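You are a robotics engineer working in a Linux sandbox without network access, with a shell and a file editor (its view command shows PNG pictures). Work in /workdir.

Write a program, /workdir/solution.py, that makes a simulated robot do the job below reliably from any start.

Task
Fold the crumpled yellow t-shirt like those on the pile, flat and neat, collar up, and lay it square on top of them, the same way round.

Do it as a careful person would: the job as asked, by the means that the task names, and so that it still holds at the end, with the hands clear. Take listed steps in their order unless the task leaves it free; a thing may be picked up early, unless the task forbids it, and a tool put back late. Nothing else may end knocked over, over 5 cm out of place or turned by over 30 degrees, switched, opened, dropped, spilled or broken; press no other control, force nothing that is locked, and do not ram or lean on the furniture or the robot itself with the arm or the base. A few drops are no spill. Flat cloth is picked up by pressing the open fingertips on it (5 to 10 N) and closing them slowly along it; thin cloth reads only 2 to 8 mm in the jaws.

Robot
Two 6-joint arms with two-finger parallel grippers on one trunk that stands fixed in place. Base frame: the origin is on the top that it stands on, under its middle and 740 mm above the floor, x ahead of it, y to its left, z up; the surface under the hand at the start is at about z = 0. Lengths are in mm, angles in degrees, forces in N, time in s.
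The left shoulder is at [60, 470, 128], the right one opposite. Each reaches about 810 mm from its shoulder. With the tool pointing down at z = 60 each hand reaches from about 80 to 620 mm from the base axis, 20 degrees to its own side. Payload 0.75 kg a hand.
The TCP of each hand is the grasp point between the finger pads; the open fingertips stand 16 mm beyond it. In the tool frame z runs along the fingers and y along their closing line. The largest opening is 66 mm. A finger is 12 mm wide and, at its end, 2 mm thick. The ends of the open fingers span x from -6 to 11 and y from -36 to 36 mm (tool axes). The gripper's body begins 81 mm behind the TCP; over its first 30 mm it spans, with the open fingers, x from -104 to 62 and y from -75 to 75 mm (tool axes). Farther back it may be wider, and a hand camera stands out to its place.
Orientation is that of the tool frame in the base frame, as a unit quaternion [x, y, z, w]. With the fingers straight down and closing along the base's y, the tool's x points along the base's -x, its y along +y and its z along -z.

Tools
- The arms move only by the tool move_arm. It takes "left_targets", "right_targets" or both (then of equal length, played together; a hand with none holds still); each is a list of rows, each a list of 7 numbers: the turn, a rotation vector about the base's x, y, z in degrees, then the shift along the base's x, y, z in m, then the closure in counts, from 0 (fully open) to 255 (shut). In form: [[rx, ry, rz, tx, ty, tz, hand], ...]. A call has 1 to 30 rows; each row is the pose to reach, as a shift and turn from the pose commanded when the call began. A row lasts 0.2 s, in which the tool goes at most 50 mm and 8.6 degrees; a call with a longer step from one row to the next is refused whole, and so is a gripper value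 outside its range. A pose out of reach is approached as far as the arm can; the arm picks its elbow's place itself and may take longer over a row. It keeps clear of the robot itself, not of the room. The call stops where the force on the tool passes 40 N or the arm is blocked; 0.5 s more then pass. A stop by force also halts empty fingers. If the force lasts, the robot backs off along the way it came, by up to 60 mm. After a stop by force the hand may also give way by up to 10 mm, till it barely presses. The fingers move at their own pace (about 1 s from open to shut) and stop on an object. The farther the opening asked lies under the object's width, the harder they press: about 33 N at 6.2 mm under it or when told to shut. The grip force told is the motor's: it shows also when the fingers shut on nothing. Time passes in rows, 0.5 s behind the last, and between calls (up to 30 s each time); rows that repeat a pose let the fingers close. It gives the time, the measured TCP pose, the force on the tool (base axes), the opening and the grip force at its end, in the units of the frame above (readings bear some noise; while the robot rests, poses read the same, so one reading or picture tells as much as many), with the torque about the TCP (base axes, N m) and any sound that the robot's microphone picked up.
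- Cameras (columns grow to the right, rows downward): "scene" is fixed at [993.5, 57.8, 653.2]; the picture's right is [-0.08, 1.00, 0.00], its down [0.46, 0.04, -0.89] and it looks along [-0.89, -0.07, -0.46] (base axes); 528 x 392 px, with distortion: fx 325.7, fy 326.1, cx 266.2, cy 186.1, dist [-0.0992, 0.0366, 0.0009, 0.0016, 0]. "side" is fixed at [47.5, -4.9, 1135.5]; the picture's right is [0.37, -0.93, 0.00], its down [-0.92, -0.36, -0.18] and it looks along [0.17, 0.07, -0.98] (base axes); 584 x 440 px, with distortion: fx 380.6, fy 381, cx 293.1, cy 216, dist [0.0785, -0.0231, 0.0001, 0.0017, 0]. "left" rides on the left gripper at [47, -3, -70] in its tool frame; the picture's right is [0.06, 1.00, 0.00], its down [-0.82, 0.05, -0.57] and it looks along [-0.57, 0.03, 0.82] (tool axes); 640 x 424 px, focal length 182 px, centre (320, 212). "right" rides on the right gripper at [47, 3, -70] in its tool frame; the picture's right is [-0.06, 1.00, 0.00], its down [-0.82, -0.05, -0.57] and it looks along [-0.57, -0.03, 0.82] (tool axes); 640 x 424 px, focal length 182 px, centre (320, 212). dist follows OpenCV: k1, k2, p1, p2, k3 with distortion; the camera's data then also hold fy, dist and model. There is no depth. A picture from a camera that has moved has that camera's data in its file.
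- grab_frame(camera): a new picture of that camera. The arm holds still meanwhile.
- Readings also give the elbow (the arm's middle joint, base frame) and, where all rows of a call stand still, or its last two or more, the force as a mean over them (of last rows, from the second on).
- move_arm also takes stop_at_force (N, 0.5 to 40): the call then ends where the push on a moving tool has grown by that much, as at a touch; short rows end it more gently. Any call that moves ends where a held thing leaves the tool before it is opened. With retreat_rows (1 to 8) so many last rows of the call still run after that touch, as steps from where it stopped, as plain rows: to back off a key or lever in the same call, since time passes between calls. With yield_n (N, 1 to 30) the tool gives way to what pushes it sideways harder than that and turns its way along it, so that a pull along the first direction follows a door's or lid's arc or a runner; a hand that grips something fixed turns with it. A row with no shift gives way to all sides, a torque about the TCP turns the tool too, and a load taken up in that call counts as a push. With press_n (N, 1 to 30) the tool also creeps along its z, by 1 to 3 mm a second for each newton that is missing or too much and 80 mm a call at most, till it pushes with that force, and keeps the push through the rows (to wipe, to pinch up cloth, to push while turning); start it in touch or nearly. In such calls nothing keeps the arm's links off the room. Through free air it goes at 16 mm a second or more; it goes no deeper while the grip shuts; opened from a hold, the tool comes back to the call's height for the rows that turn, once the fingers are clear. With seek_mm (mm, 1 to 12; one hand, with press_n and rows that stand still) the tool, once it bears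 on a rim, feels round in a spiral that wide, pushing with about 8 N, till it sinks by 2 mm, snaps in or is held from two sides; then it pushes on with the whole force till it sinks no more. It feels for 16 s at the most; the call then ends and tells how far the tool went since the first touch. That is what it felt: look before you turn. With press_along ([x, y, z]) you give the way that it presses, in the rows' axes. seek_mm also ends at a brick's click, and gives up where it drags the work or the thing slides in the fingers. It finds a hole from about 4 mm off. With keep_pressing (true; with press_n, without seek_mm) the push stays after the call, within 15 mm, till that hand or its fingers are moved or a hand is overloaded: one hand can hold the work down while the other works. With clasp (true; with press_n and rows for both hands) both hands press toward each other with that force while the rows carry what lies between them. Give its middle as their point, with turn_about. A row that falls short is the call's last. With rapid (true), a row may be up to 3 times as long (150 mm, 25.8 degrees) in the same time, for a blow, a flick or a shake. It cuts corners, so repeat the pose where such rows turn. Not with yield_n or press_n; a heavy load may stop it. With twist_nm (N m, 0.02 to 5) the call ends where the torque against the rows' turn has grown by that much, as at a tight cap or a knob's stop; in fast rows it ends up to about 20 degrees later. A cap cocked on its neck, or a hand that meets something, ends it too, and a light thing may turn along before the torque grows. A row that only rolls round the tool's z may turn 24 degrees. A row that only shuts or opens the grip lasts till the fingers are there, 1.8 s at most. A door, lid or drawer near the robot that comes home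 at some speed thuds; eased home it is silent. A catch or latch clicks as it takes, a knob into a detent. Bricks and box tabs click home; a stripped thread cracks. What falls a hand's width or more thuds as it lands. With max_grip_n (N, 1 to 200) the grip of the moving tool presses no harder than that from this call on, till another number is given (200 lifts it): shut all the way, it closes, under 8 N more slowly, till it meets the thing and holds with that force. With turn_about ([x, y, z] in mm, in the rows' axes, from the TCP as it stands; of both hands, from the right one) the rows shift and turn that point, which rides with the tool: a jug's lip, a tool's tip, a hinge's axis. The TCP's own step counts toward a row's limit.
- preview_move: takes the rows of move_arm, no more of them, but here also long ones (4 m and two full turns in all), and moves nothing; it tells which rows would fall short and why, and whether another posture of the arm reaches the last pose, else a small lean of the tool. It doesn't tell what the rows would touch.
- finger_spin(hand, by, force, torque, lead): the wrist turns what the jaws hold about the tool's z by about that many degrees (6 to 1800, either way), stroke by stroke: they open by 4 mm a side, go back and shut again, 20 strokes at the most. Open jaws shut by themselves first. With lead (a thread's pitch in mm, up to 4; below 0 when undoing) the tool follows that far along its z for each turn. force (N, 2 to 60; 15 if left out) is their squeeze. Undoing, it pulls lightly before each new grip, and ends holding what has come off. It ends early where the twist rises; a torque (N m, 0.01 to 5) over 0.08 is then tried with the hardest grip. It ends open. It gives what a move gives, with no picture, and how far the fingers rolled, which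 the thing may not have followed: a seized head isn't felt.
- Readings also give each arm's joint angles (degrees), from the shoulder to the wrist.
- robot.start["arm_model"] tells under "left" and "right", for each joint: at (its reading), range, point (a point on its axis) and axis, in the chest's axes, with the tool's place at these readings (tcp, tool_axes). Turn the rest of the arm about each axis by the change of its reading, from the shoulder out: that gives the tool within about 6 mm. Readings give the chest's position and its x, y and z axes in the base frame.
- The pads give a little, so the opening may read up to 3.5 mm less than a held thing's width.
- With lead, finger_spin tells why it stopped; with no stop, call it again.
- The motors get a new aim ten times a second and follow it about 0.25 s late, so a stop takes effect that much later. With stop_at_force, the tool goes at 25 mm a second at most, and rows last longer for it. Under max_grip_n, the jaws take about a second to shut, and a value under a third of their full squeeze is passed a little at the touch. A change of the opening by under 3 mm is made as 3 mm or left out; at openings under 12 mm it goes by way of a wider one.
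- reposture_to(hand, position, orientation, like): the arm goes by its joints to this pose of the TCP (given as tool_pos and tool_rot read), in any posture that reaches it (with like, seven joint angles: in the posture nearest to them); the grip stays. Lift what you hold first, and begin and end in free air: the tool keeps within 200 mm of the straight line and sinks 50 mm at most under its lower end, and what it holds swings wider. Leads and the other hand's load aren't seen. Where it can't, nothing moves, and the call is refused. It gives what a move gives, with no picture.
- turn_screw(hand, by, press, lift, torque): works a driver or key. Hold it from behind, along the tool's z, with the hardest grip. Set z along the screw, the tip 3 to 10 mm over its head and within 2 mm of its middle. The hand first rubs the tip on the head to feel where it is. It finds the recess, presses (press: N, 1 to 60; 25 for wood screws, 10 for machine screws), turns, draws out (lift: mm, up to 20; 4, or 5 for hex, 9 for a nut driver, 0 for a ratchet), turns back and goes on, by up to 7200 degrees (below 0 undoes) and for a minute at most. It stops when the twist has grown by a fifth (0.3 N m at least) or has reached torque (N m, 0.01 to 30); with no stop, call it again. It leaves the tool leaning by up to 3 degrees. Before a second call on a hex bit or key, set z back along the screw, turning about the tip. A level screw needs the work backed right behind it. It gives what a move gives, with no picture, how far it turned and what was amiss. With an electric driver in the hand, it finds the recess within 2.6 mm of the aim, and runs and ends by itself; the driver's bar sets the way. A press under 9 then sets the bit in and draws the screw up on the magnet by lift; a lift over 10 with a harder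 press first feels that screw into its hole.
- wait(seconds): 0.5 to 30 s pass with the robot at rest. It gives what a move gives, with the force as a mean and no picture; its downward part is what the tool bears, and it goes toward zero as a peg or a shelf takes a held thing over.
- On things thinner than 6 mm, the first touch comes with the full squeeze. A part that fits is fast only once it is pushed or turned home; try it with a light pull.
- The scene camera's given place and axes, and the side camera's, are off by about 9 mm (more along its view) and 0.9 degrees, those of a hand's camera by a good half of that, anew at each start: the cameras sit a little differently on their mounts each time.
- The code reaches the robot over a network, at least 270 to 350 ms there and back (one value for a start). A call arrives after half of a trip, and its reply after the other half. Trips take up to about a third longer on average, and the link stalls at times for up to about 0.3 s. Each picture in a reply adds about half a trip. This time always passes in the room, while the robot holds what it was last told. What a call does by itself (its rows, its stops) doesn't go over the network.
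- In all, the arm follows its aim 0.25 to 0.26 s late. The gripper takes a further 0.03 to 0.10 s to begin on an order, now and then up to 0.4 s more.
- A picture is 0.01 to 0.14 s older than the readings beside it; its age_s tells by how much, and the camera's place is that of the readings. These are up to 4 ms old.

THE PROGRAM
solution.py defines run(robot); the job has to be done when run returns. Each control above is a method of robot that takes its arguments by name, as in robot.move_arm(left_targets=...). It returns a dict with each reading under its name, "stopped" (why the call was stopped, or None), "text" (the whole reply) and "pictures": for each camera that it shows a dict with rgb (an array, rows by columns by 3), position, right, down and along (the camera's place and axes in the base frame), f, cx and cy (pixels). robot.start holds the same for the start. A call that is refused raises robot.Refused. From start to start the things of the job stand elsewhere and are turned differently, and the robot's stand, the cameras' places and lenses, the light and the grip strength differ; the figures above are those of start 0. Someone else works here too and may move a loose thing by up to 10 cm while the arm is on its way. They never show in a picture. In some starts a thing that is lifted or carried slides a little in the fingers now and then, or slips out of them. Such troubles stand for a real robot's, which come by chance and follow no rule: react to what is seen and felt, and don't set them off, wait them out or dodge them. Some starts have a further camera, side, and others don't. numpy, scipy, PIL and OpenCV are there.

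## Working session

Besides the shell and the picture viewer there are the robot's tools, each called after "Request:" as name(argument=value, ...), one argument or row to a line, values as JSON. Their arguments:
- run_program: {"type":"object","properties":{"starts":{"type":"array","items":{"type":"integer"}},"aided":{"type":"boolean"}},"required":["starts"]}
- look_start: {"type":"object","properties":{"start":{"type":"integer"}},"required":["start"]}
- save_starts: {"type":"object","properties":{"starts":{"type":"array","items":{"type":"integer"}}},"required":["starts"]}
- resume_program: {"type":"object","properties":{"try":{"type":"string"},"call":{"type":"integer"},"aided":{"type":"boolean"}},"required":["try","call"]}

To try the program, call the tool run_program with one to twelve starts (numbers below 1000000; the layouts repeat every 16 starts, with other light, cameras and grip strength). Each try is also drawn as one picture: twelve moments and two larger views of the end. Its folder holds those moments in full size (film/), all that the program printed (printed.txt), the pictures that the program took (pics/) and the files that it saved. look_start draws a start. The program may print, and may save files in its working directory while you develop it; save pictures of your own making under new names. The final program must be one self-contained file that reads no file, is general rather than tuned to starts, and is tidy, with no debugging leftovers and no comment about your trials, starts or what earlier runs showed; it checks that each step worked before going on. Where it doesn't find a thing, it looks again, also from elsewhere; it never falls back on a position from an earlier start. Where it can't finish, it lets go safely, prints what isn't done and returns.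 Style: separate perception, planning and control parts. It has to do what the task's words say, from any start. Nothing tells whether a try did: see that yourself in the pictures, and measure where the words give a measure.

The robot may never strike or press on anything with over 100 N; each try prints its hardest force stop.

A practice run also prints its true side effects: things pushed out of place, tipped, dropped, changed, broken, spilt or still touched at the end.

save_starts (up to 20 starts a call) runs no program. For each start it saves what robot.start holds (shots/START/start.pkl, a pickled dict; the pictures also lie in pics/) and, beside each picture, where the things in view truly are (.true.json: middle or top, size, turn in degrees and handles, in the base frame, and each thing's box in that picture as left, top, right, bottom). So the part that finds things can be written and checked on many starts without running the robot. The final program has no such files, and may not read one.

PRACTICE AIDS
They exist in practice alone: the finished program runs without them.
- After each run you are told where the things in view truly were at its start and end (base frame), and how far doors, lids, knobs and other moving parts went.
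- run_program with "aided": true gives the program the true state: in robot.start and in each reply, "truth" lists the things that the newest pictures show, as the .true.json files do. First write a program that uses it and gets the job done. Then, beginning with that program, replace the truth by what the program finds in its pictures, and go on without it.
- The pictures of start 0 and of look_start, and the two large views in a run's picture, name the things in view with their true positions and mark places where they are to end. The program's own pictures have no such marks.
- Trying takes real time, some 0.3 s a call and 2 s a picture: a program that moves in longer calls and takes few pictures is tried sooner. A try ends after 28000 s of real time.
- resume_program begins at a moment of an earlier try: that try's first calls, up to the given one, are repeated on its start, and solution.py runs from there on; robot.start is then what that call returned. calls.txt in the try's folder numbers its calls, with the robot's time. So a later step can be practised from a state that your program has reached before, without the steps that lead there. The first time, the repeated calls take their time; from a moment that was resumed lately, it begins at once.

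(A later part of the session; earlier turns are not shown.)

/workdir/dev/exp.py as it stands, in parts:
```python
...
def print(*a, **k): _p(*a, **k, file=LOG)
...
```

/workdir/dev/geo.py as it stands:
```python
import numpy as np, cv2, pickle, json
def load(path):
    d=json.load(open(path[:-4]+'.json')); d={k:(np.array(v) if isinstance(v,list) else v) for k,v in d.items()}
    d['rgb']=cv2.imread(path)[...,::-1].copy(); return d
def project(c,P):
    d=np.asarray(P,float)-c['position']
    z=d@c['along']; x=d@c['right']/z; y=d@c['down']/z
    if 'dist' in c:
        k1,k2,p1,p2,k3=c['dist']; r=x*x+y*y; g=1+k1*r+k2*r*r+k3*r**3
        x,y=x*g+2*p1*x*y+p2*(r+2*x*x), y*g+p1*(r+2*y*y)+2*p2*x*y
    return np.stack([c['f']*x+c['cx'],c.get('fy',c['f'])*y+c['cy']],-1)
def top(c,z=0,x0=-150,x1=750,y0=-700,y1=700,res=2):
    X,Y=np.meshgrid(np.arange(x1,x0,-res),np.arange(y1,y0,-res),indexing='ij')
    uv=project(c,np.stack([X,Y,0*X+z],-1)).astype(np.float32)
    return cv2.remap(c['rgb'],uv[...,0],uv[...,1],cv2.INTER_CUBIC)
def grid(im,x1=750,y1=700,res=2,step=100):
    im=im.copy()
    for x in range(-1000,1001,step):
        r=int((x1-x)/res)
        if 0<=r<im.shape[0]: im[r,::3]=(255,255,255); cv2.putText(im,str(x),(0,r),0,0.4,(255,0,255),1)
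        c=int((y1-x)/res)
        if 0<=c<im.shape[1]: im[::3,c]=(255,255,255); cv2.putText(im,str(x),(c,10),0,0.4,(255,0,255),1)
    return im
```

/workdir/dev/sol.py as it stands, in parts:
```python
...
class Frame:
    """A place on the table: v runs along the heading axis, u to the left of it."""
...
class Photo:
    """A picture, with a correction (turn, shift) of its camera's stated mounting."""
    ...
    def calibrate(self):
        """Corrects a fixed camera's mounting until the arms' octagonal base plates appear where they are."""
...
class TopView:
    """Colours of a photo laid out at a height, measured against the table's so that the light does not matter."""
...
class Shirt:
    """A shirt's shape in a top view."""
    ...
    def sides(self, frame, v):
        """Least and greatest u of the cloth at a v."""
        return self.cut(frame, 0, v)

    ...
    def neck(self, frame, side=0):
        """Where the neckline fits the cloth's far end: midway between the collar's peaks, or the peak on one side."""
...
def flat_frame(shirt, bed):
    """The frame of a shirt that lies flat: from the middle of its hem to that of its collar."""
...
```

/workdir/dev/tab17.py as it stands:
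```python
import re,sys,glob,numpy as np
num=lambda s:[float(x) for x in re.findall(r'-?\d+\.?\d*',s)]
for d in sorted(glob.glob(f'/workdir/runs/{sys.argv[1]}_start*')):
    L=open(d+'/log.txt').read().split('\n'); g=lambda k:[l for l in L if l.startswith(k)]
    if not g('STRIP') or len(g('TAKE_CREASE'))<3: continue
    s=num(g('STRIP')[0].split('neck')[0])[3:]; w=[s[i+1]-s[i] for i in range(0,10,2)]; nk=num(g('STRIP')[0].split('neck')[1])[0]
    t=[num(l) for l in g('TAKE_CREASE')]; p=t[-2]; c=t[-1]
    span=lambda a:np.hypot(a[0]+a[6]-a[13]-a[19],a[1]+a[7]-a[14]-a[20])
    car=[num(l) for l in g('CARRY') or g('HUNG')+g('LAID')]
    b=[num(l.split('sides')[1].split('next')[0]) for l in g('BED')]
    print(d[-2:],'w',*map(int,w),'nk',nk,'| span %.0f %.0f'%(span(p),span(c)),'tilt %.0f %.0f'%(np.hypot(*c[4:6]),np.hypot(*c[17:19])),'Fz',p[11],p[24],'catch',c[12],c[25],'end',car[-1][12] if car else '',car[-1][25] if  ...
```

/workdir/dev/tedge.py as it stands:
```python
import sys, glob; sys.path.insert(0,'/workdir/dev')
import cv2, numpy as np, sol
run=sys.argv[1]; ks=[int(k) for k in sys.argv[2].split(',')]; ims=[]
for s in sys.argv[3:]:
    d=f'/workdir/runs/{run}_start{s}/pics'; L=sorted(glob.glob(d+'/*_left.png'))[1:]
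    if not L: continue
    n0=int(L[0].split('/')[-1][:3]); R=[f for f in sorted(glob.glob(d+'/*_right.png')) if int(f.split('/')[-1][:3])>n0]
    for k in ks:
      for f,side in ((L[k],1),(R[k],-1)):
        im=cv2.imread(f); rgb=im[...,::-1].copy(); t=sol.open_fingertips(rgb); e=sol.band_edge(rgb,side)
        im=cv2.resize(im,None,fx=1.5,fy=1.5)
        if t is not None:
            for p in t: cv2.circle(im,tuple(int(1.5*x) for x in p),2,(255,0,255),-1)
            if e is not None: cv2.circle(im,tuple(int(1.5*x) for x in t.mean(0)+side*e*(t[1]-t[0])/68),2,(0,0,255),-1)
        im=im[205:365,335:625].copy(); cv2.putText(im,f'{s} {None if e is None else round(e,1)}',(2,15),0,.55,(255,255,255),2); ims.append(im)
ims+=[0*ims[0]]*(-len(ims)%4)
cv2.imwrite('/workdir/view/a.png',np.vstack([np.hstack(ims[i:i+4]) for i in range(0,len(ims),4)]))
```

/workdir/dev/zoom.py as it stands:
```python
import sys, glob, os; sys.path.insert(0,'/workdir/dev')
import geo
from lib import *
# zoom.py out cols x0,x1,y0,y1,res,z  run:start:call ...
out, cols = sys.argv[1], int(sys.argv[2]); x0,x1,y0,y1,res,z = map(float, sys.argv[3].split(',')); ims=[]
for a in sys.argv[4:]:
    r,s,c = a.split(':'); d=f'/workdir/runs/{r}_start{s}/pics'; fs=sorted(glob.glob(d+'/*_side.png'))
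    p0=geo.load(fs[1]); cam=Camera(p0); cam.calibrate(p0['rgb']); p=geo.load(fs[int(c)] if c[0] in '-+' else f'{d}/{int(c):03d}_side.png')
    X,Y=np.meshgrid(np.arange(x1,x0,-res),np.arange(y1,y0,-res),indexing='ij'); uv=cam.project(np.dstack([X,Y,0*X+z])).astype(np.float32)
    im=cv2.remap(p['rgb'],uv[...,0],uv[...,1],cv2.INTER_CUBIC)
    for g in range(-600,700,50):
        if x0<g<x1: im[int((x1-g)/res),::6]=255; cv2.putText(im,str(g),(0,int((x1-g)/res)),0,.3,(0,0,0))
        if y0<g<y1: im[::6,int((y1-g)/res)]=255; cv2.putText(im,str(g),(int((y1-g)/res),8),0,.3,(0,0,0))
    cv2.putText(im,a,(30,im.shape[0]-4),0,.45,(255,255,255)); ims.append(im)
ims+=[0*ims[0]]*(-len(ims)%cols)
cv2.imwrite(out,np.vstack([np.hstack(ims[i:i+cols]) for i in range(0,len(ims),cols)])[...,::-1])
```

```bash
cd /workdir; python3 dev/tab17.py 019; for s in 16 29 18 19 20 21 22 23 24 25 26 27; do echo == $s; grep -E '^(CHECK|VARIANT|BED|RESULT|SETBACK)' runs/019_start$s/log.txt | sed 's/next.*//' | cut -c1-130 | tr '\n' ' ' | sed 's/VARIANT/\n/g; s/RESULT/\n R/'; echo; done; rm -f view/*.png; python3 dev/zoom.py view/a.png 4 -20,290,-375,-125,0.9,85 $(for s in 16 29 18 19 20 21 22 23 24 25 26 27; do echo 019:$s:-1; done)
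```

```text
16 w 157 159 163 155 166 nk 8.0 | span 57 65 tilt 44 32 Fz 15.0 12.0 catch 6.7 5.9 end 5.8 5.2 | laid [178, 187, 172] [' 2 [169. 213.] 0.88 ne']
18 w 162 170 172 168 176 nk -2.0 | span 62 72 tilt 44 32 Fz 16.0 16.0 catch 6.0 6.2 end 4.8 3.8 | laid [222, 212, 212] [' 2 [206. 233.] 0.87 ne']
19 w 159 161 162 158 166 nk 6.0 | span 54 62 tilt 40 36 Fz 12.0 14.0 catch 5.2 6.7 end 4.4 6.3 | laid [170, 176, 180] [' -1 [178. 220.] 0.9 ne']
21 w 169 166 160 159 167 nk 10.0 | span 58 65 tilt 44 32 Fz 17.0 14.0 catch 5.0 8.2 end 3.8 6.5 | laid [174, 180, 180] []
22 w 163 159 157 152 148 nk -2.0 | span 55 64 tilt 40 36 Fz 15.0 13.0 catch 6.4 6.4 end 4.8 6.4 | laid [182, 202, 184] []
23 w 158 152 143 149 153 nk 0.0 | span 56 65 tilt 44 32 Fz 15.0 12.0 catch 5.5 7.0 end 4.8 6.3 | laid [164, 186, 174] [' 5 [172. 220.] 0.87 ne']
24 w 166 169 169 167 171 nk 2.0 | span 61 65 tilt 44 32 Fz 14.0 13.0 catch 6.3 6.4 end 6.0 5.2 | laid [190, 200, 200] [' -2 [198. 216.] 0.9 ne']
25 w 163 156 149 148 150 nk -2.0 | span 53 62 tilt 44 32 Fz 14.0 9.0 catch 7.0 6.2 end 5.0 5.0 | laid [162, 164, 176] [' -2 [178. 223.] 0.85 n']
26 w 167 162 161 167 175 nk -4.0 | span 54 60 tilt 44 32 Fz 14.0 13.0 catch 6.7 7.2 end 6.3 6.7 | laid [198, 202, 204] [' -2 [204. 215.] 0.88 n']
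27 w 169 170 170 166 172 nk 8.0 | span 64 73 tilt 44 32 Fz 13.0 8.0 catch 6.2 7.6 end 5.3 7.3 | laid [212, 214, 210] [' -1 [206. 233.] 0.87 n']
== 16
CHECK 24.857142857142854 22.357142857142858 
 (15, 0) BED [  31. -254.] 1.4 aside -13.2 beyond -16.1 sides [-74.  62.] [-103.   75.] [-86.  75.]  
 (3, 0) BED [  46. -254.] 4.9 aside 2.8 beyond 0.7 sides [-66.  70.] [-91.  96.] [-91.  99.]  
 (9, -3) BED [  46. -254.] 4.9 aside 7.8 beyond 6.4 sides [-62.  70.] [-79.  93.] [-79.  97.]  
 R [ 6. 10.] 2 [169. 213.] 0.88 neck [  4. 108.] rise 30 [] 
== 29
SETBACK in fold_and_stack : the shirt's hem does not show 
== 18
CHECK 28.285714285714292 24.178571428571434 
 (3, 0) BED [  30. -257.] 1.5 aside -5.8 beyond 0.6 sides [-108.   76.] [-117.  105.] [-121.  105.]  
 (9, -3) BED [  30. -257.] 1.5 aside -12.7 beyond 2.4 sides [-112.   72.] [-119.   93.] [-121.   93.]  
 (15, 0) BED [  28. -257.] 4.9 aside 6.9 beyond 1.7 sides [-90. 106.] [-99. 113.] [-101.  107.]  
 R [ 2. -5.] 2 [206. 233.] 0.87 neck [ -4. 119.] rise 22 [] 
== 19
CHECK 26.303571428571423 26.803571428571434 
 (15, 0) BED [  31. -254.] 1.2 aside -6.5 beyond -2.4 sides [-75.  73.] [-92.  78.] [-95.  78.]  
 (9, -3) BED [  31. -254.] 1.2 aside -4.0 beyond -9.5 sides [-75.  75.] [-92.  84.] [-91.  84.]  
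 (3, 0) BED [  31. -254.] 1.2 aside -5.9 beyond -4.9 sides [-73.  76.] [-96.  84.] [-97.  86.]  
 R [-4.  0.] -1 [178. 220.] 0.9 neck [  6. 111.] rise 24 [] 
== 20
SETBACK in move : the right hand cannot reach [556.  17. 465.] SETBACK in carry : the right hand cannot reach [556.  17. 465.] SETBACK in fold_and_stack : the right hand cannot reach [556.  17. 465.] 
== 21
CHECK 19.339285714285722 17.57142857142857 
 (3, 0) BED [  30. -254.] 0.8 aside -16.0 beyond -13.0 sides [-69.  75.] [-103.   71.] [-86.  68.]  
 (15, 0) BED [  43. -254.] 5.1 aside 6.5 beyond -2.0 sides [-59.  85.] [-85.  95.] [-88.  90.]  
 (9, -3) BED [  43. -254.] 5.1 aside -0.4 beyond 3.8 sides [-58.  85.] [-93.  87.] [-94.  83.]  SETBACK in packet_faults : the collar does not show at the shirt's far end SETBACK in fold_and_stack : the collar does not show at the shirt's far end 
== 22
CHECK 13.892857142857142 11.089285714285715 
 (15, 0) BED [  30. -258.] 1.2 aside -1.2 beyond -0.1 sides [-66.  65.] [-92.  90.] [-93.  89.]  
 (3, 0) BED [  30. -258.] 1.2 aside 2.8 beyond -3.0 sides [-68.  67.] [-98. 104.] [-93. 103.]  
 (9, -3) BED [  30. -258.] 1.2 aside 9.8 beyond 1.9 sides [-77.  65.] [-82. 102.] [-79. 101.]  SETBACK in packet_faults : the collar does not show at the shirt's far end SETBACK in fold_and_stack : the collar does not show at the shirt's far end 
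== 23
CHECK 28.214285714285715 26.964285714285726 
 (9, -3) BED [  32. -256.] 0.8 aside -4.3 beyond -8.7 sides [-27.  75.] [-87.  77.] [-92.  78.]  
 (3, 0) BED [  32. -256.] 0.8 aside -20.3 beyond -0.9 sides [-77.  77.] [-113.   73.] [-110.   60.]  
 (15, 0) BED [  33. -256.] 6.2 aside 10.0 beyond -4.4 sides [-18.  82.] [-77.  97.] [-78. 102.]  
 R [ 6. -5.] 5 [172. 220.] 0.87 neck [-10. 111.] rise 28 [] 
== 24
CHECK 19.607142857142858 20.33928571428572 
 (3, 0) BED [  31. -256.] 1.3 aside -10.1 beyond -7.2 sides [-100.   77.] [-105.   85.] [-102.   81.]  
 (9, -3) BED [  38. -256.] 4.0 aside -0.5 beyond -1.7 sides [-92.  72.] [-101.   99.] [-97. 103.]  
 (15, 0) BED [  38. -256.] 4.0 aside 1.9 beyond -2.5 sides [-94.  68.] [-99. 101.] [-97. 105.]  
 R [-0. -5.] -2 [198. 216.] 0.9 neck [  2. 112.] rise 24 [] 
== 25
CHECK 27.946428571428577 24.958333333333325 
 (15, 0) BED [  31. -255.] 1.1 aside -16.3 beyond -9.4 sides [-25.  67.] [-97.  65.] [-100.   60.]  
 (9, -3) BED [  40. -255.] 5.4 aside -2.9 beyond 2.8 sides [-69.  77.] [-85.  79.] [-86.  76.]  
 (3, 0) BED [  40. -255.] 5.4 aside -3.0 beyond 8.8 sides [-71.  77.] [-91.  85.] [-92.  88.]  
 R [ 2. 11.] -2 [178. 223.] 0.85 neck [ -2. 113.] rise 28 ['the shirt is not square'] 
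== 26
CHECK 25.428571428571434 23.32142857142857 
 (9, -3) BED [  31. -255.] 1.5 aside -8.4 beyond -9.9 sides [-99.  69.] [-108.   90.] [-106.   92.]  
 (15, 0) BED [  40. -255.] 3.7 aside 5.6 beyond 6.8 sides [-51.  71.] [-96. 106.] [-96. 108.]  
 (3, 0) BED [  40. -255.] 3.7 aside 4.2 beyond 6.7 sides [-51.  69.] [-98. 106.] [-100.  108.]  
 R [4. 2.] -2 [204. 215.] 0.88 neck [-10. 111.] rise 23 [] 
== 27
CHECK 28.148809523809522 28.446428571428573 
 (3, 0) BED [  30. -259.] 1.6 aside 3.0 beyond 6.0 sides [-96.  76.] [-103.  109.] [-100.  111.]  
 (15, 0) BED [  30. -259.] 1.6 aside 16.4 beyond 3.2 sides [-88. 116.] [-91. 123.] [-87. 119.]  
 (9, -3) BED [  27. -259.] -2.7 aside -8.1 beyond -2.4 sides [-107.   89.] [-113.   97.] [-117.  100.]  
 R [-11.  -3.] -1 [206. 233.] 0.87 neck [ -4. 119.] rise 16 [] 
```

View /workdir/view/a.png

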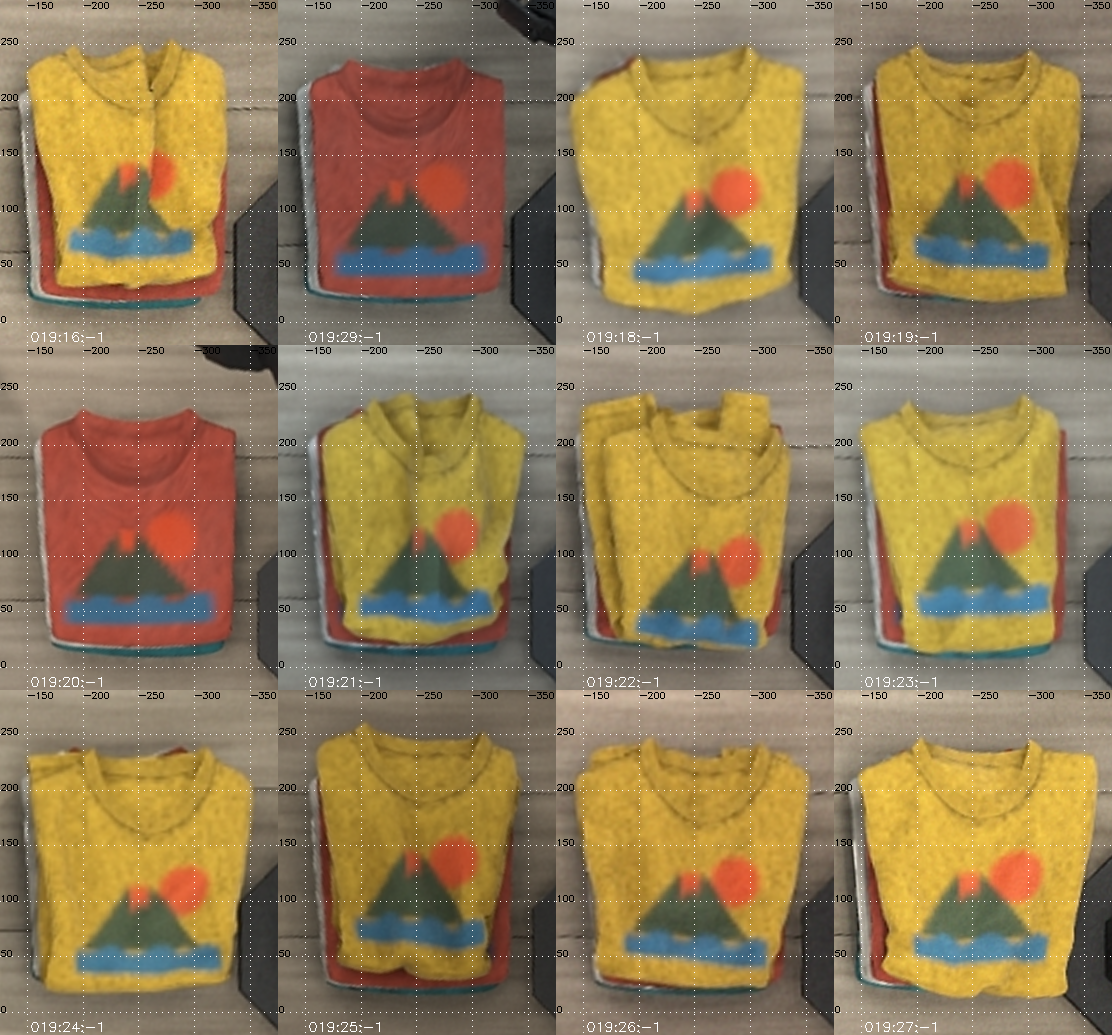

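```bash
cd /workdir; cat > dev/hang.py <<'E'
import sys, glob; sys.path.insert(0,'/workdir/dev')
import geo, cv2, numpy as np
ims=[]
for a in sys.argv[2:]:
    r,s,k=a.split(':'); f=sorted(glob.glob(f'/workdir/runs/{r}_start{s}/pics/*_scene.png'))[int(k)]; p=geo.load(f)
    c=geo.project(p,np.array([[280.,-255,190]]))[0]; d=np.linalg.norm(np.array(p['position'])-(280,-255,190)); sc=p['f']/d*1.05
    M=np.array([[sc,0,c[0]-150*sc],[0,sc,c[1]-170*sc]]); im=cv2.warpAffine(p['rgb'],M,(300,340),flags=cv2.INTER_CUBIC|cv2.WARP_INVERSE_MAP)
    cv2.putText(im,a,(3,14),0,.5,(255,255,255)); ims.append(im)
cols=int(sys.argv[1]); ims+=[0*ims[0]]*(-len(ims)%cols)
cv2.imwrite('/workdir/view/a.png',np.vstack([np.hstack(ims[i:i+cols]) for i in range(0,len(ims),cols)])[...,::-1])
E
python3 dev/hang.py 4 019:27:1 019:27:2 019:18:1 019:18:3 019:26:1 019:24:1 019:19:1 019:19:3 019:16:1 019:21:1 019:25:1 019:23:1
```

```text
(no output)
```

View /workdir/view/a.png

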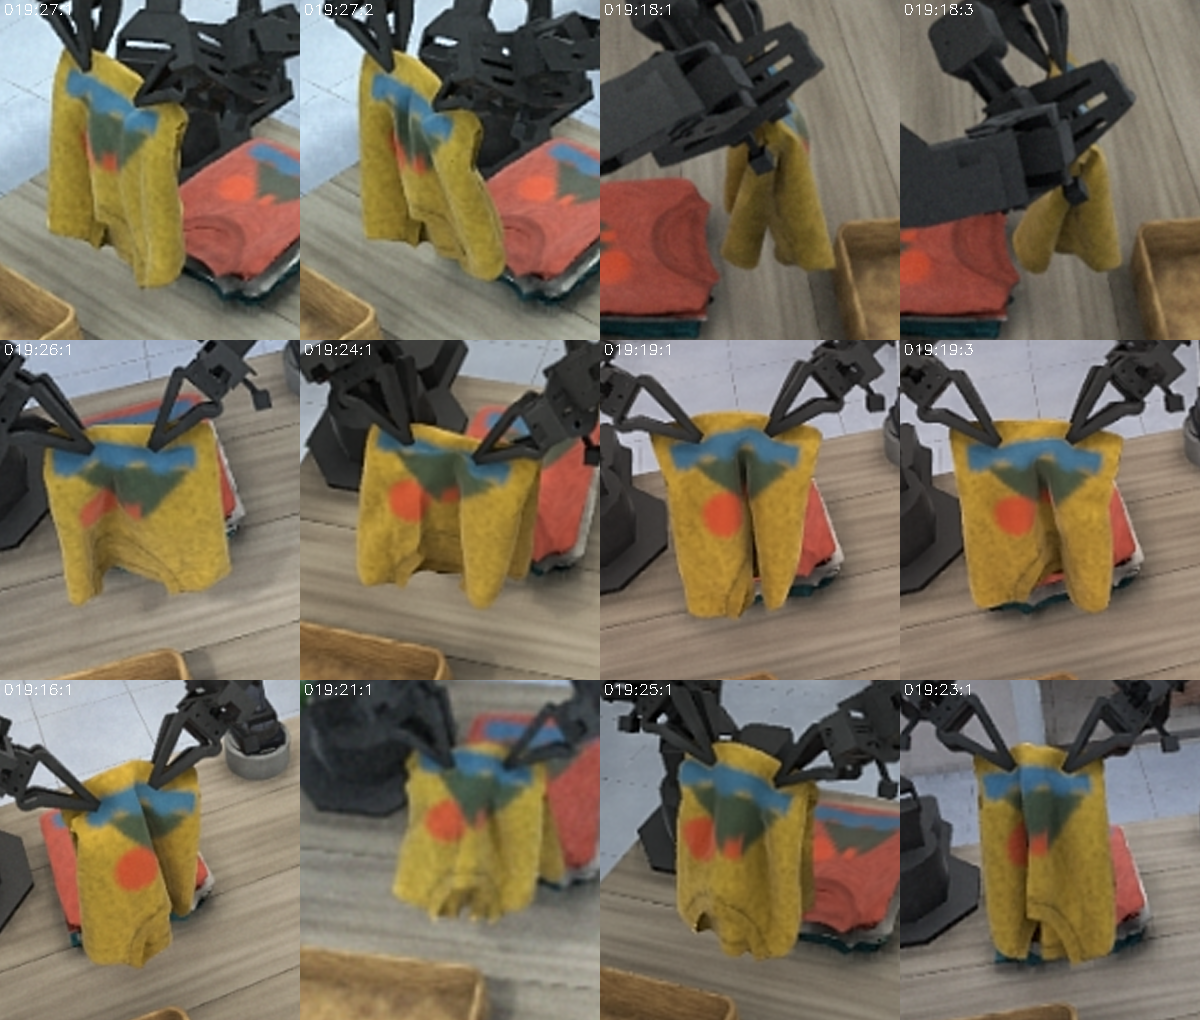

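```bash
cd /workdir; cat > dev/twidth.py <<'E'
import sys, glob, re; sys.path.insert(0,'/workdir/dev')
import geo, sol, numpy as np, pickle
from sol import *
np.set_printoptions(precision=0, suppress=True, linewidth=200)
num=lambda s:[float(x) for x in re.findall(r'-?\d+\.?\d*',s)]
out=[]
for d in sorted(sum([glob.glob(f'/workdir/runs/{r}_start*') for r in sys.argv[1:]],[])):
    L=open(d+'/log.txt').read().split('\n'); fs=sorted(glob.glob(d+'/pics/*_side.png'))[1:]
    k=-1; marks={}
    for l in L:
        if ' pic ' in l: k+=1
        for key in ('FLAT','FOLD -1','FOLD 1','STRIP'):
            if l.startswith(key) and 'done' not in marks: marks[key]=(k,l)
        if l.startswith('STRIP'): marks['done']=1
    if 'done' not in marks: continue
    p0=Photo(geo.load(fs[0])); p0.calibrate()
    def shirt(k,h):
        p=Photo(geo.load(fs[k])); p.correction=p0.correction; return Shirt(TopView(p,h),'yellow')
    try:
        s0,s1,s2=shirt(marks['FLAT'][0],4),shirt(marks['FOLD 1'][0],7),shirt(marks['STRIP'][0],7)
        f=num(marks['FLAT'][1]); fr=flat_frame(s0,Frame(f[:2],f[2]))
        a,b=num(marks['FOLD -1'][1]),num(marks['FOLD 1'][1]); vs=(45,120,200)
        W0=np.array([s0.sides(fr,v) for v in vs]); W1=np.array([s1.sides(fr,v) for v in vs+(350,)]); W2=np.array([s2.sides(fr,v) for v in vs+(350,)])
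        n0,n1,n2=s0.neck(fr,-1)[0],s1.neck(fr,-1)[0],s2.neck(fr,1)[0]; n1b=s1.neck(fr,1)[0]; n2a=s2.neck(fr,-1)[0]
        # half-width lost by each tuck relative to the pinched line (cloth coordinates)
        e1h=(W1[0,1]-W1[0,0])-(W0[0,1]-a[2]); e1s=(n1-W1[3,0])-(n0-a[4])
        e2h=(W2[0,1]-W2[0,0])-(b[2]-W1[0,0]); e2s=(W2[3,1]-n2)-(b[4]-n1b)
        k1s=(n2a-W2[3,0])-(n1-W1[3,0])
        row=[e1h,e2h,e1s,e2s,k1s,*np.ptp(W2,axis=1),2*a[1]]; out.append((d[-11:],row)); print(d[-11:],np.array(row))
    except Setback as e: print(d,e)
A=np.array([r for _,r in out]); np.set_printoptions(precision=2); print(A.mean(0),A.std(0),np.corrcoef(A.T),sep='\n'); pickle.dump(out,open('/tmp/tw.pkl','wb'))
E
python3 dev/twidth.py 015 016 017 019
```

```text
015_start16 [ 11. -23.  -1. -13. -13. 151. 150. 149. 149. 168.]
015_start18 [ -6.   8.   1.   2.  -4. 173. 176. 173. 180. 170.]
015_start19 [  0.  -5.   1. -15. -12. 165. 166. 164. 156. 168.]
015_start20 [ -0.   1. -10.  -1.  -6. 168. 164. 164. 163. 170.]
015_start21 [ -6.  11.  10.  -4. -10. 174. 174. 172. 177. 168.]
015_start22 [  7.  -7.  -2.  -6.   0. 170. 171. 173. 170. 170.]
015_start23 [ -2.   4.   1.   1.  -0. 173. 172. 173. 177. 168.]
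015_start24 [ -2.   6.   4.  -9.  -5. 171. 168. 165. 166. 168.]
015_start25 [  4.  -1.  -3.  -8.  -1. 170. 165. 164. 167. 170.]
015_start26 [  4.   8.  -2.  -4.  -0. 181. 177. 170. 173. 170.]
015_start27 [  0.   3.   9.  -1.   8. 175. 179. 180. 193. 170.]
016_start16 [ 16. -17.  -5.  -6.  -6. 159. 163. 162. 160. 168.]
016_start18 [ -2.  12.   5.   2.   8. 184. 188. 189. 195. 170.]
016_start19 [  3.   4.  -2. -12.   2. 176. 173. 170. 165. 168.]
016_start20 [  6.   1.  -2.   4. -17. 175. 172. 167. 164. 170.]
016_start21 [ -2.  16.   7.  -5.  -9. 183. 178. 173. 172. 168.]
016_start22 [ 10.  -3.  -6. -10. -13. 175. 170. 161. 150. 170.]
016_start23 [  0.   7.   2.   1.  -1. 175. 181. 181. 182. 170.]
016_start24 [ 13. -14.  -4.  -3. -14. 159. 161. 160. 156. 168.]
016_start25 [  3.   8.  -3.  -3. -11. 178. 169. 166. 164. 170.]
016_start26 [  1.  -2.  -2.   1.  -3. 169. 169. 166. 172. 170.]
016_start27 [  5.  -1.  14.  -3.   1. 174. 178. 181. 194. 170.]
016_start29 [  5.   4.   2.  -6.  -4. 177. 177. 174. 173. 170.]
017_start16 [  6.  -6.   2. -11.  -0. 168. 169. 168. 171. 168.]
017_start18 [  7.   2.   3.   3.  -2. 173. 173. 171. 183. 170.]
017_start19 [  6. -11.   2. -13. -11. 162. 160. 160. 158. 168.]
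017_start20 [  2.  12.  -2.  -9.  -7. 180. 173. 156. 154. 170.]
017_start21 [  1.  10.   6.   2.   4. 177. 183. 183. 190. 168.]
/workdir/runs/017_start22 the collar does not show at the shirt's far end
017_start23 [ -4.  -6.  -1.  -5. -17. 163. 162. 157. 152. 168.]
/workdir/runs/017_start24 the collar does not show at the shirt's far end
017_start25 [  3.   1.  -5.   1.  -9. 170. 169. 163. 161. 170.]
017_start26 [ 10.   3.   7.   2.  -4. 178. 179. 180. 184. 170.]
017_start27 [  1.   7.   6.  -1.   0. 178. 177. 176. 182. 170.]
017_start29 [ -2.  11.   4.  -8. -10. 180. 178. 170. 169. 170.]
019_start16 [ 10. -11.   3. -10.  -3. 158. 160. 163. 162. 164.]
019_start18 [  1.   1.   4.   5. -14. 166. 172. 171. 173. 166.]
019_start19 [  2.  -8.   0.  -4.   7. 159. 162. 162. 164. 164.]
019_start21 [ -3.  12.   6.  -9.  -2. 169. 165. 160. 163. 164.]
/workdir/runs/019_start22 the collar does not show at the shirt's far end
/workdir/runs/019_start23 the collar does not show at the shirt's far end
019_start24 [ -6.   4.   2.  -3.  -3. 167. 169. 169. 167. 164.]
019_start25 [  4.  -6.  -1. -10. -13. 163. 156. 150. 150. 166.]
019_start26 [  0.  -1.  -4.   1.  -7. 166. 163. 162. 171. 166.]
019_start27 [ 11.  -2.  -4.  -6.   6. 170. 171. 169. 172. 166.]
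[  2.92   0.85   1.09  -4.19  -4.73 170.71 170.26 167.91 169.37 168.39]
[ 5.13  8.51  4.73  5.16  6.61  7.34  7.71  8.49 11.98  1.94]
[[ 1.   -0.68 -0.34 -0.22 -0.07 -0.38 -0.34 -0.26 -0.27  0.07]
 [-0.68  1.    0.38  0.34  0.24  0.88  0.77  0.56  0.5   0.25]
 [-0.34  0.38  1.    0.13  0.28  0.33  0.51  0.57  0.65 -0.04]
 [-0.22  0.34  0.13  1.    0.16  0.32  0.49  0.55  0.61  0.25]
 [-0.07  0.24  0.28  0.16  1.    0.28  0.47  0.59  0.66 -0.03]
 [-0.38  0.88  0.33  0.32  0.28  1.    0.88  0.68  0.57  0.55]
 [-0.34  0.77  0.51  0.49  0.47  0.88  1.    0.91  0.81  0.48]
 [-0.26  0.56  0.57  0.55  0.59  0.68  0.91  1.    0.93  0.37]
 [-0.27  0.5   0.65  0.61  0.66  0.57  0.81  0.93  1.    0.3 ]
 [ 0.07  0.25 -0.04  0.25 -0.03  0.55  0.48  0.37  0.3   1.  ]]
```

```bash
cd /workdir; for s in 16 18 19 21 22 23 24 25 26 27; do echo $s $(grep -E '^EDGE' runs/019_start$s/log.txt | cut -c6-9); done; python3 dev/tedge.py 019 0,1 21 22 24 16 26; grep -v '^  #.* t=' runs/019_start29/log.txt | cut -c1-210; grep -E '^(PINCH|SETBACK)' runs/019_start20/log.txt | cut -c1-200
```

```text
16 13.7 9.00 24.8 22.3
18 19.7 17.3 28.2 24.1
19 0.69 7.66 26.3 26.8
21 19.8 14.3 19.3 17.5
22 2.98 6.74 13.8 11.0
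23 23.6 16.9 28.2 26.9
24 9.87 12.7 19.6 20.3
25 20.6 16.6 27.9 24.9
26 18.0 14.3 25.4 23.3
27 27.4 19.9 28.1 28.4
  #2 pic [[86, 128, 3], [136, 164, 2], [174, 101, 1], [74, 266, 2]] [174.0, 199.0, 2.0] 0.22 65.0 corners [[234, 203], [62, 266], [26, 126], [149, 64]] red [[135.0, -251.0, 52.0]]
LOOK carry_out area 313
  #3 pic [[86, 128, 3], [136, 164, 2], [174, 101, 1], [74, 266, 2]] [174.0, 199.0, 2.0] 0.22 65.0 corners [[234, 203], [62, 266], [26, 126], [149, 64]] red [[135.0, -251.0, 52.0]]
PILE red [ 134. -258.] 1.4 [180. 217.] 55
  #7 pic [[86, 128, 3], [136, 164, 2], [174, 101, 1], [74, 266, 2]] [174.0, 199.0, 2.0] 0.22 65.0 corners [[234, 203], [62, 266], [26, 126], [149, 64]] red [[135.0, -251.0, 52.0]]
LOOK spread area 314
PINCH left [ 69. 258.] (8, 30, 3, 0.7, 1.0, 10, {'left': 0, 'right': 0}) dev 0 lean [0. 0.] held 3.1 at [ 67. 264.  14.]
  #12 pic [[390, 189, 13], [371, 21, 3], [450, 147, 1], [328, 539, 30]] [277.0, 301.0, 2.0] 0.46 42.0 corners [[492, 134], [324, 543], [324, 543], [371, 21]] red [[135.0, -251.0, 52.0]]
LOOK take_both_ends area 681
PINCH right [482. 138.] (12, 34, 3, 0.7, 0.6, 10, {'left': 0, 'right': 0}) dev 55 lean [38. 29.] held 4.8 at [479. 140.   1.]
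  #17 pic [[293, 70, 2], [394, -152, 1], [332, -107, 1], [488, 332, 14]] [339.0, 144.0, 3.0] 0.5 31.0 corners [[494, -117], [508, 319], [483, 334], [327, -120]] red [[135.0, -251.0, 52.0]]
LOOK open_out area 736
PINCH right [ 338. -111.] (12, 34, 3, 0.7, 0.6, 10, {'left': 0, 'right': 0}) dev 0 lean [0. 0.] held 2.4 at [ 335. -115.    5.]
  #23 pic [[353, 41, 2], [476, -143, 14], [497, -119, 15], [488, 352, 15]] [410.0, 119.0, 2.0] 0.34 38.0 corners [[517, -118], [509, 342], [483, 354], [459, -131]] red [[135.0, -251.0, 52.0]]
LOOK open_out area 453
PINCH right [366.  45.] (12, 34, 3, 0.7, 0.6, 10, {'left': 0, 'right': 0}) dev 10 lean [8. 3.] held 3.1 at [366.  45.   9.]
  #29 pic [[488, -59, 17], [242, -136, 2], [257, 134, 6], [488, 286, 16]] [260.0, 292.0, 2.0] 0.83 25.0 corners [[504, -60], [500, 287], [208, 286], [231, -139]] red [[135.0, -251.0, 52.0]]
LOOK open_out area 1241
PINCH right [ 239. -127.] (12, 34, 3, 0.7, 0.6, 10, {'left': 0, 'right': 0}) dev 0 lean [0. 0.] held 2.2 at [ 236. -131.    6.]
  #35 pic [[353, 57, 2], [491, -131, 8], [178, 8, 10], [489, 356, 17]] [281.0, 251.0, 4.0] 0.68 32.0 corners [[491, -131], [499, 357], [233, 222], [180, -2]] red [[135.0, -251.0, 52.0]]
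LOOK open_out area 1004
SETBACK in fold_and_stack : the shirt's hem does not show
END ['the shirt is not folded and stacked', "the shirt's hem does not show"]
PINCH left [216. 196.] (8, 30, 3, 0.7, 1.0, 10, {'left': 0, 'right': 0}) dev 5 lean [0. 0.] held 3.5 at [211. 200.   9.]
PINCH right [440. 114.] (12, 34, 3, 0.7, 0.6, 10, {'left': 0, 'right': 0}) dev -15 lean [10. 30.] held 2.4 at [439. 112.   3.]
PINCH left [208. 197.] (0, 34, 5, 0.7, 0.2, 6, {'left': 0, 'right': 0}) dev -25 lean [0. 0.] held 3.6 at [204. 200.  10.]
PINCH right [256. -66.] (0, 34, 5, 0.7, 0.2, 6, {'left': 0, 'right': 0}) dev 20 lean [0. 0.] held 1.4 at [253. -70.   3.]
SETBACK in move : the right hand cannot reach [556.  17. 465.]
SETBACK in carry : the right hand cannot reach [556.  17. 465.]
SETBACK in fold_and_stack : the right hand cannot reach [556.  17. 465.]
```

View /workdir/view/a.png

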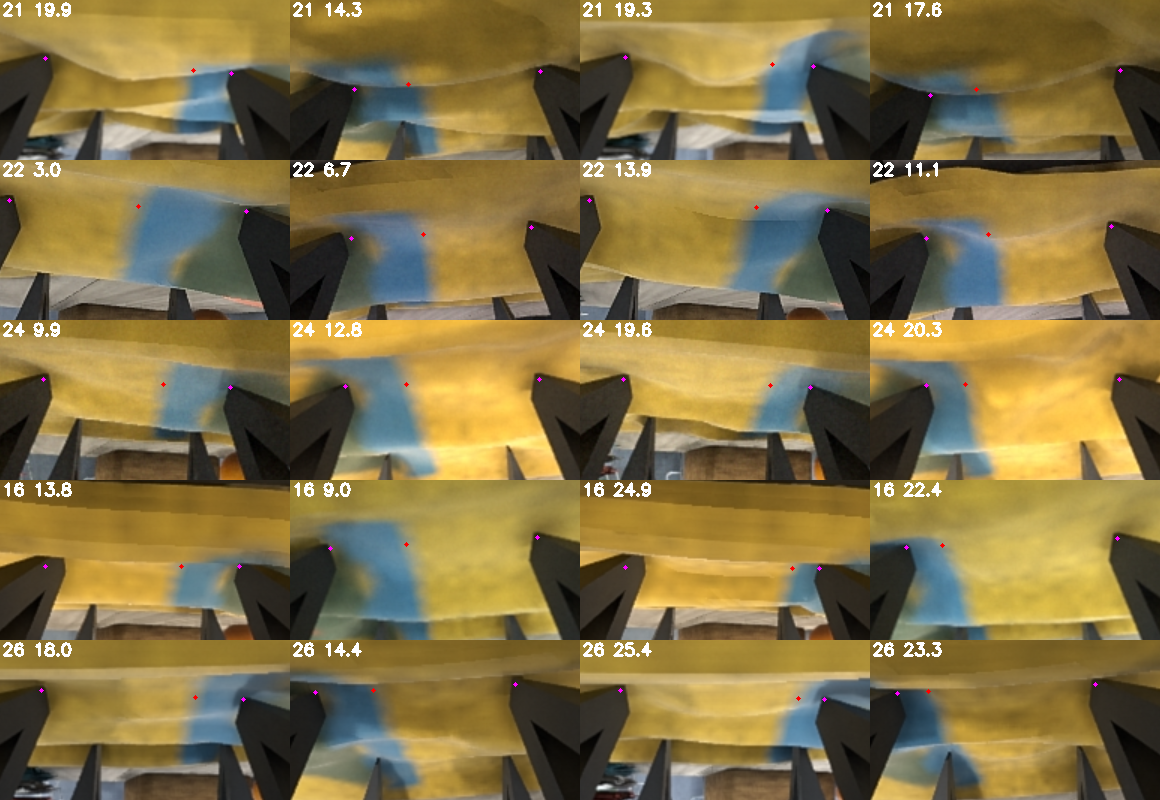

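```bash
cd /workdir; ls; ls dev runs | head -120; wc -l src/*.py
```

```text
dev
mock
pics
runs
shots
solution.py
src
start0
view
dev:
__pycache__
build.py
cloth.py
col.py
ctl.py
data.py
ed.py
exp.py
exp1.py
exp2.py
exp3.py
exp4.py
exp5.py
exp6.py
flare.py
flare2.py
geo.py
hang.py
hc.py
jit.py
lib.py
m1.py
mock.py
mont.py
oct.py
old
prof.py
prof2.py
sc.py
seq.py
seq2.py
sheet.py
sol.py
spy.py
stages.py
tab.py
tab17.py
tband.py
tcal.py
tchange.py
tcover.py
tedge.py
tf2.py
tfeas.py
thand.py
tline.py
tmask.py
tneck.py
tnew.py
tpile.py
treg.py
tshape.py
tstereo.py
twidth.py
v13.py
v14.py
v15.py
v16.py
v17.py
v19.py
wrap.py
zoom.py
zoom2.py

runs:
004_start1
005_start12
005_start14
005_start3
005_start7
006_start0
006_start1
006_start10
006_start11
006_start2
006_start3
006_start4
006_start5
006_start6
006_start7
006_start8
006_start9
007_start0
007_start1
007_start10
007_start11
007_start2
007_start3
007_start4
007_start5
007_start6
007_start7
007_start8
007_start9
008_start0
008_start1
008_start10
008_start11
008_start2
008_start3
008_start4
008_start5
008_start6
008_start7
008_start8
008_start9
009_start10
009_start11
009_start12
009_start13
009_start14
009_start15
009_start4
009_start5
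009_start6
009_start7
009_start8
009_start9
010_start12
   64 src/a_head.py
  180 src/b_see.py
  262 src/c_shape.py
  124 src/d_arm.py
  213 src/e_plan.py
  174 src/f_ctl.py
  199 src/g_job.py
 1216 total
```

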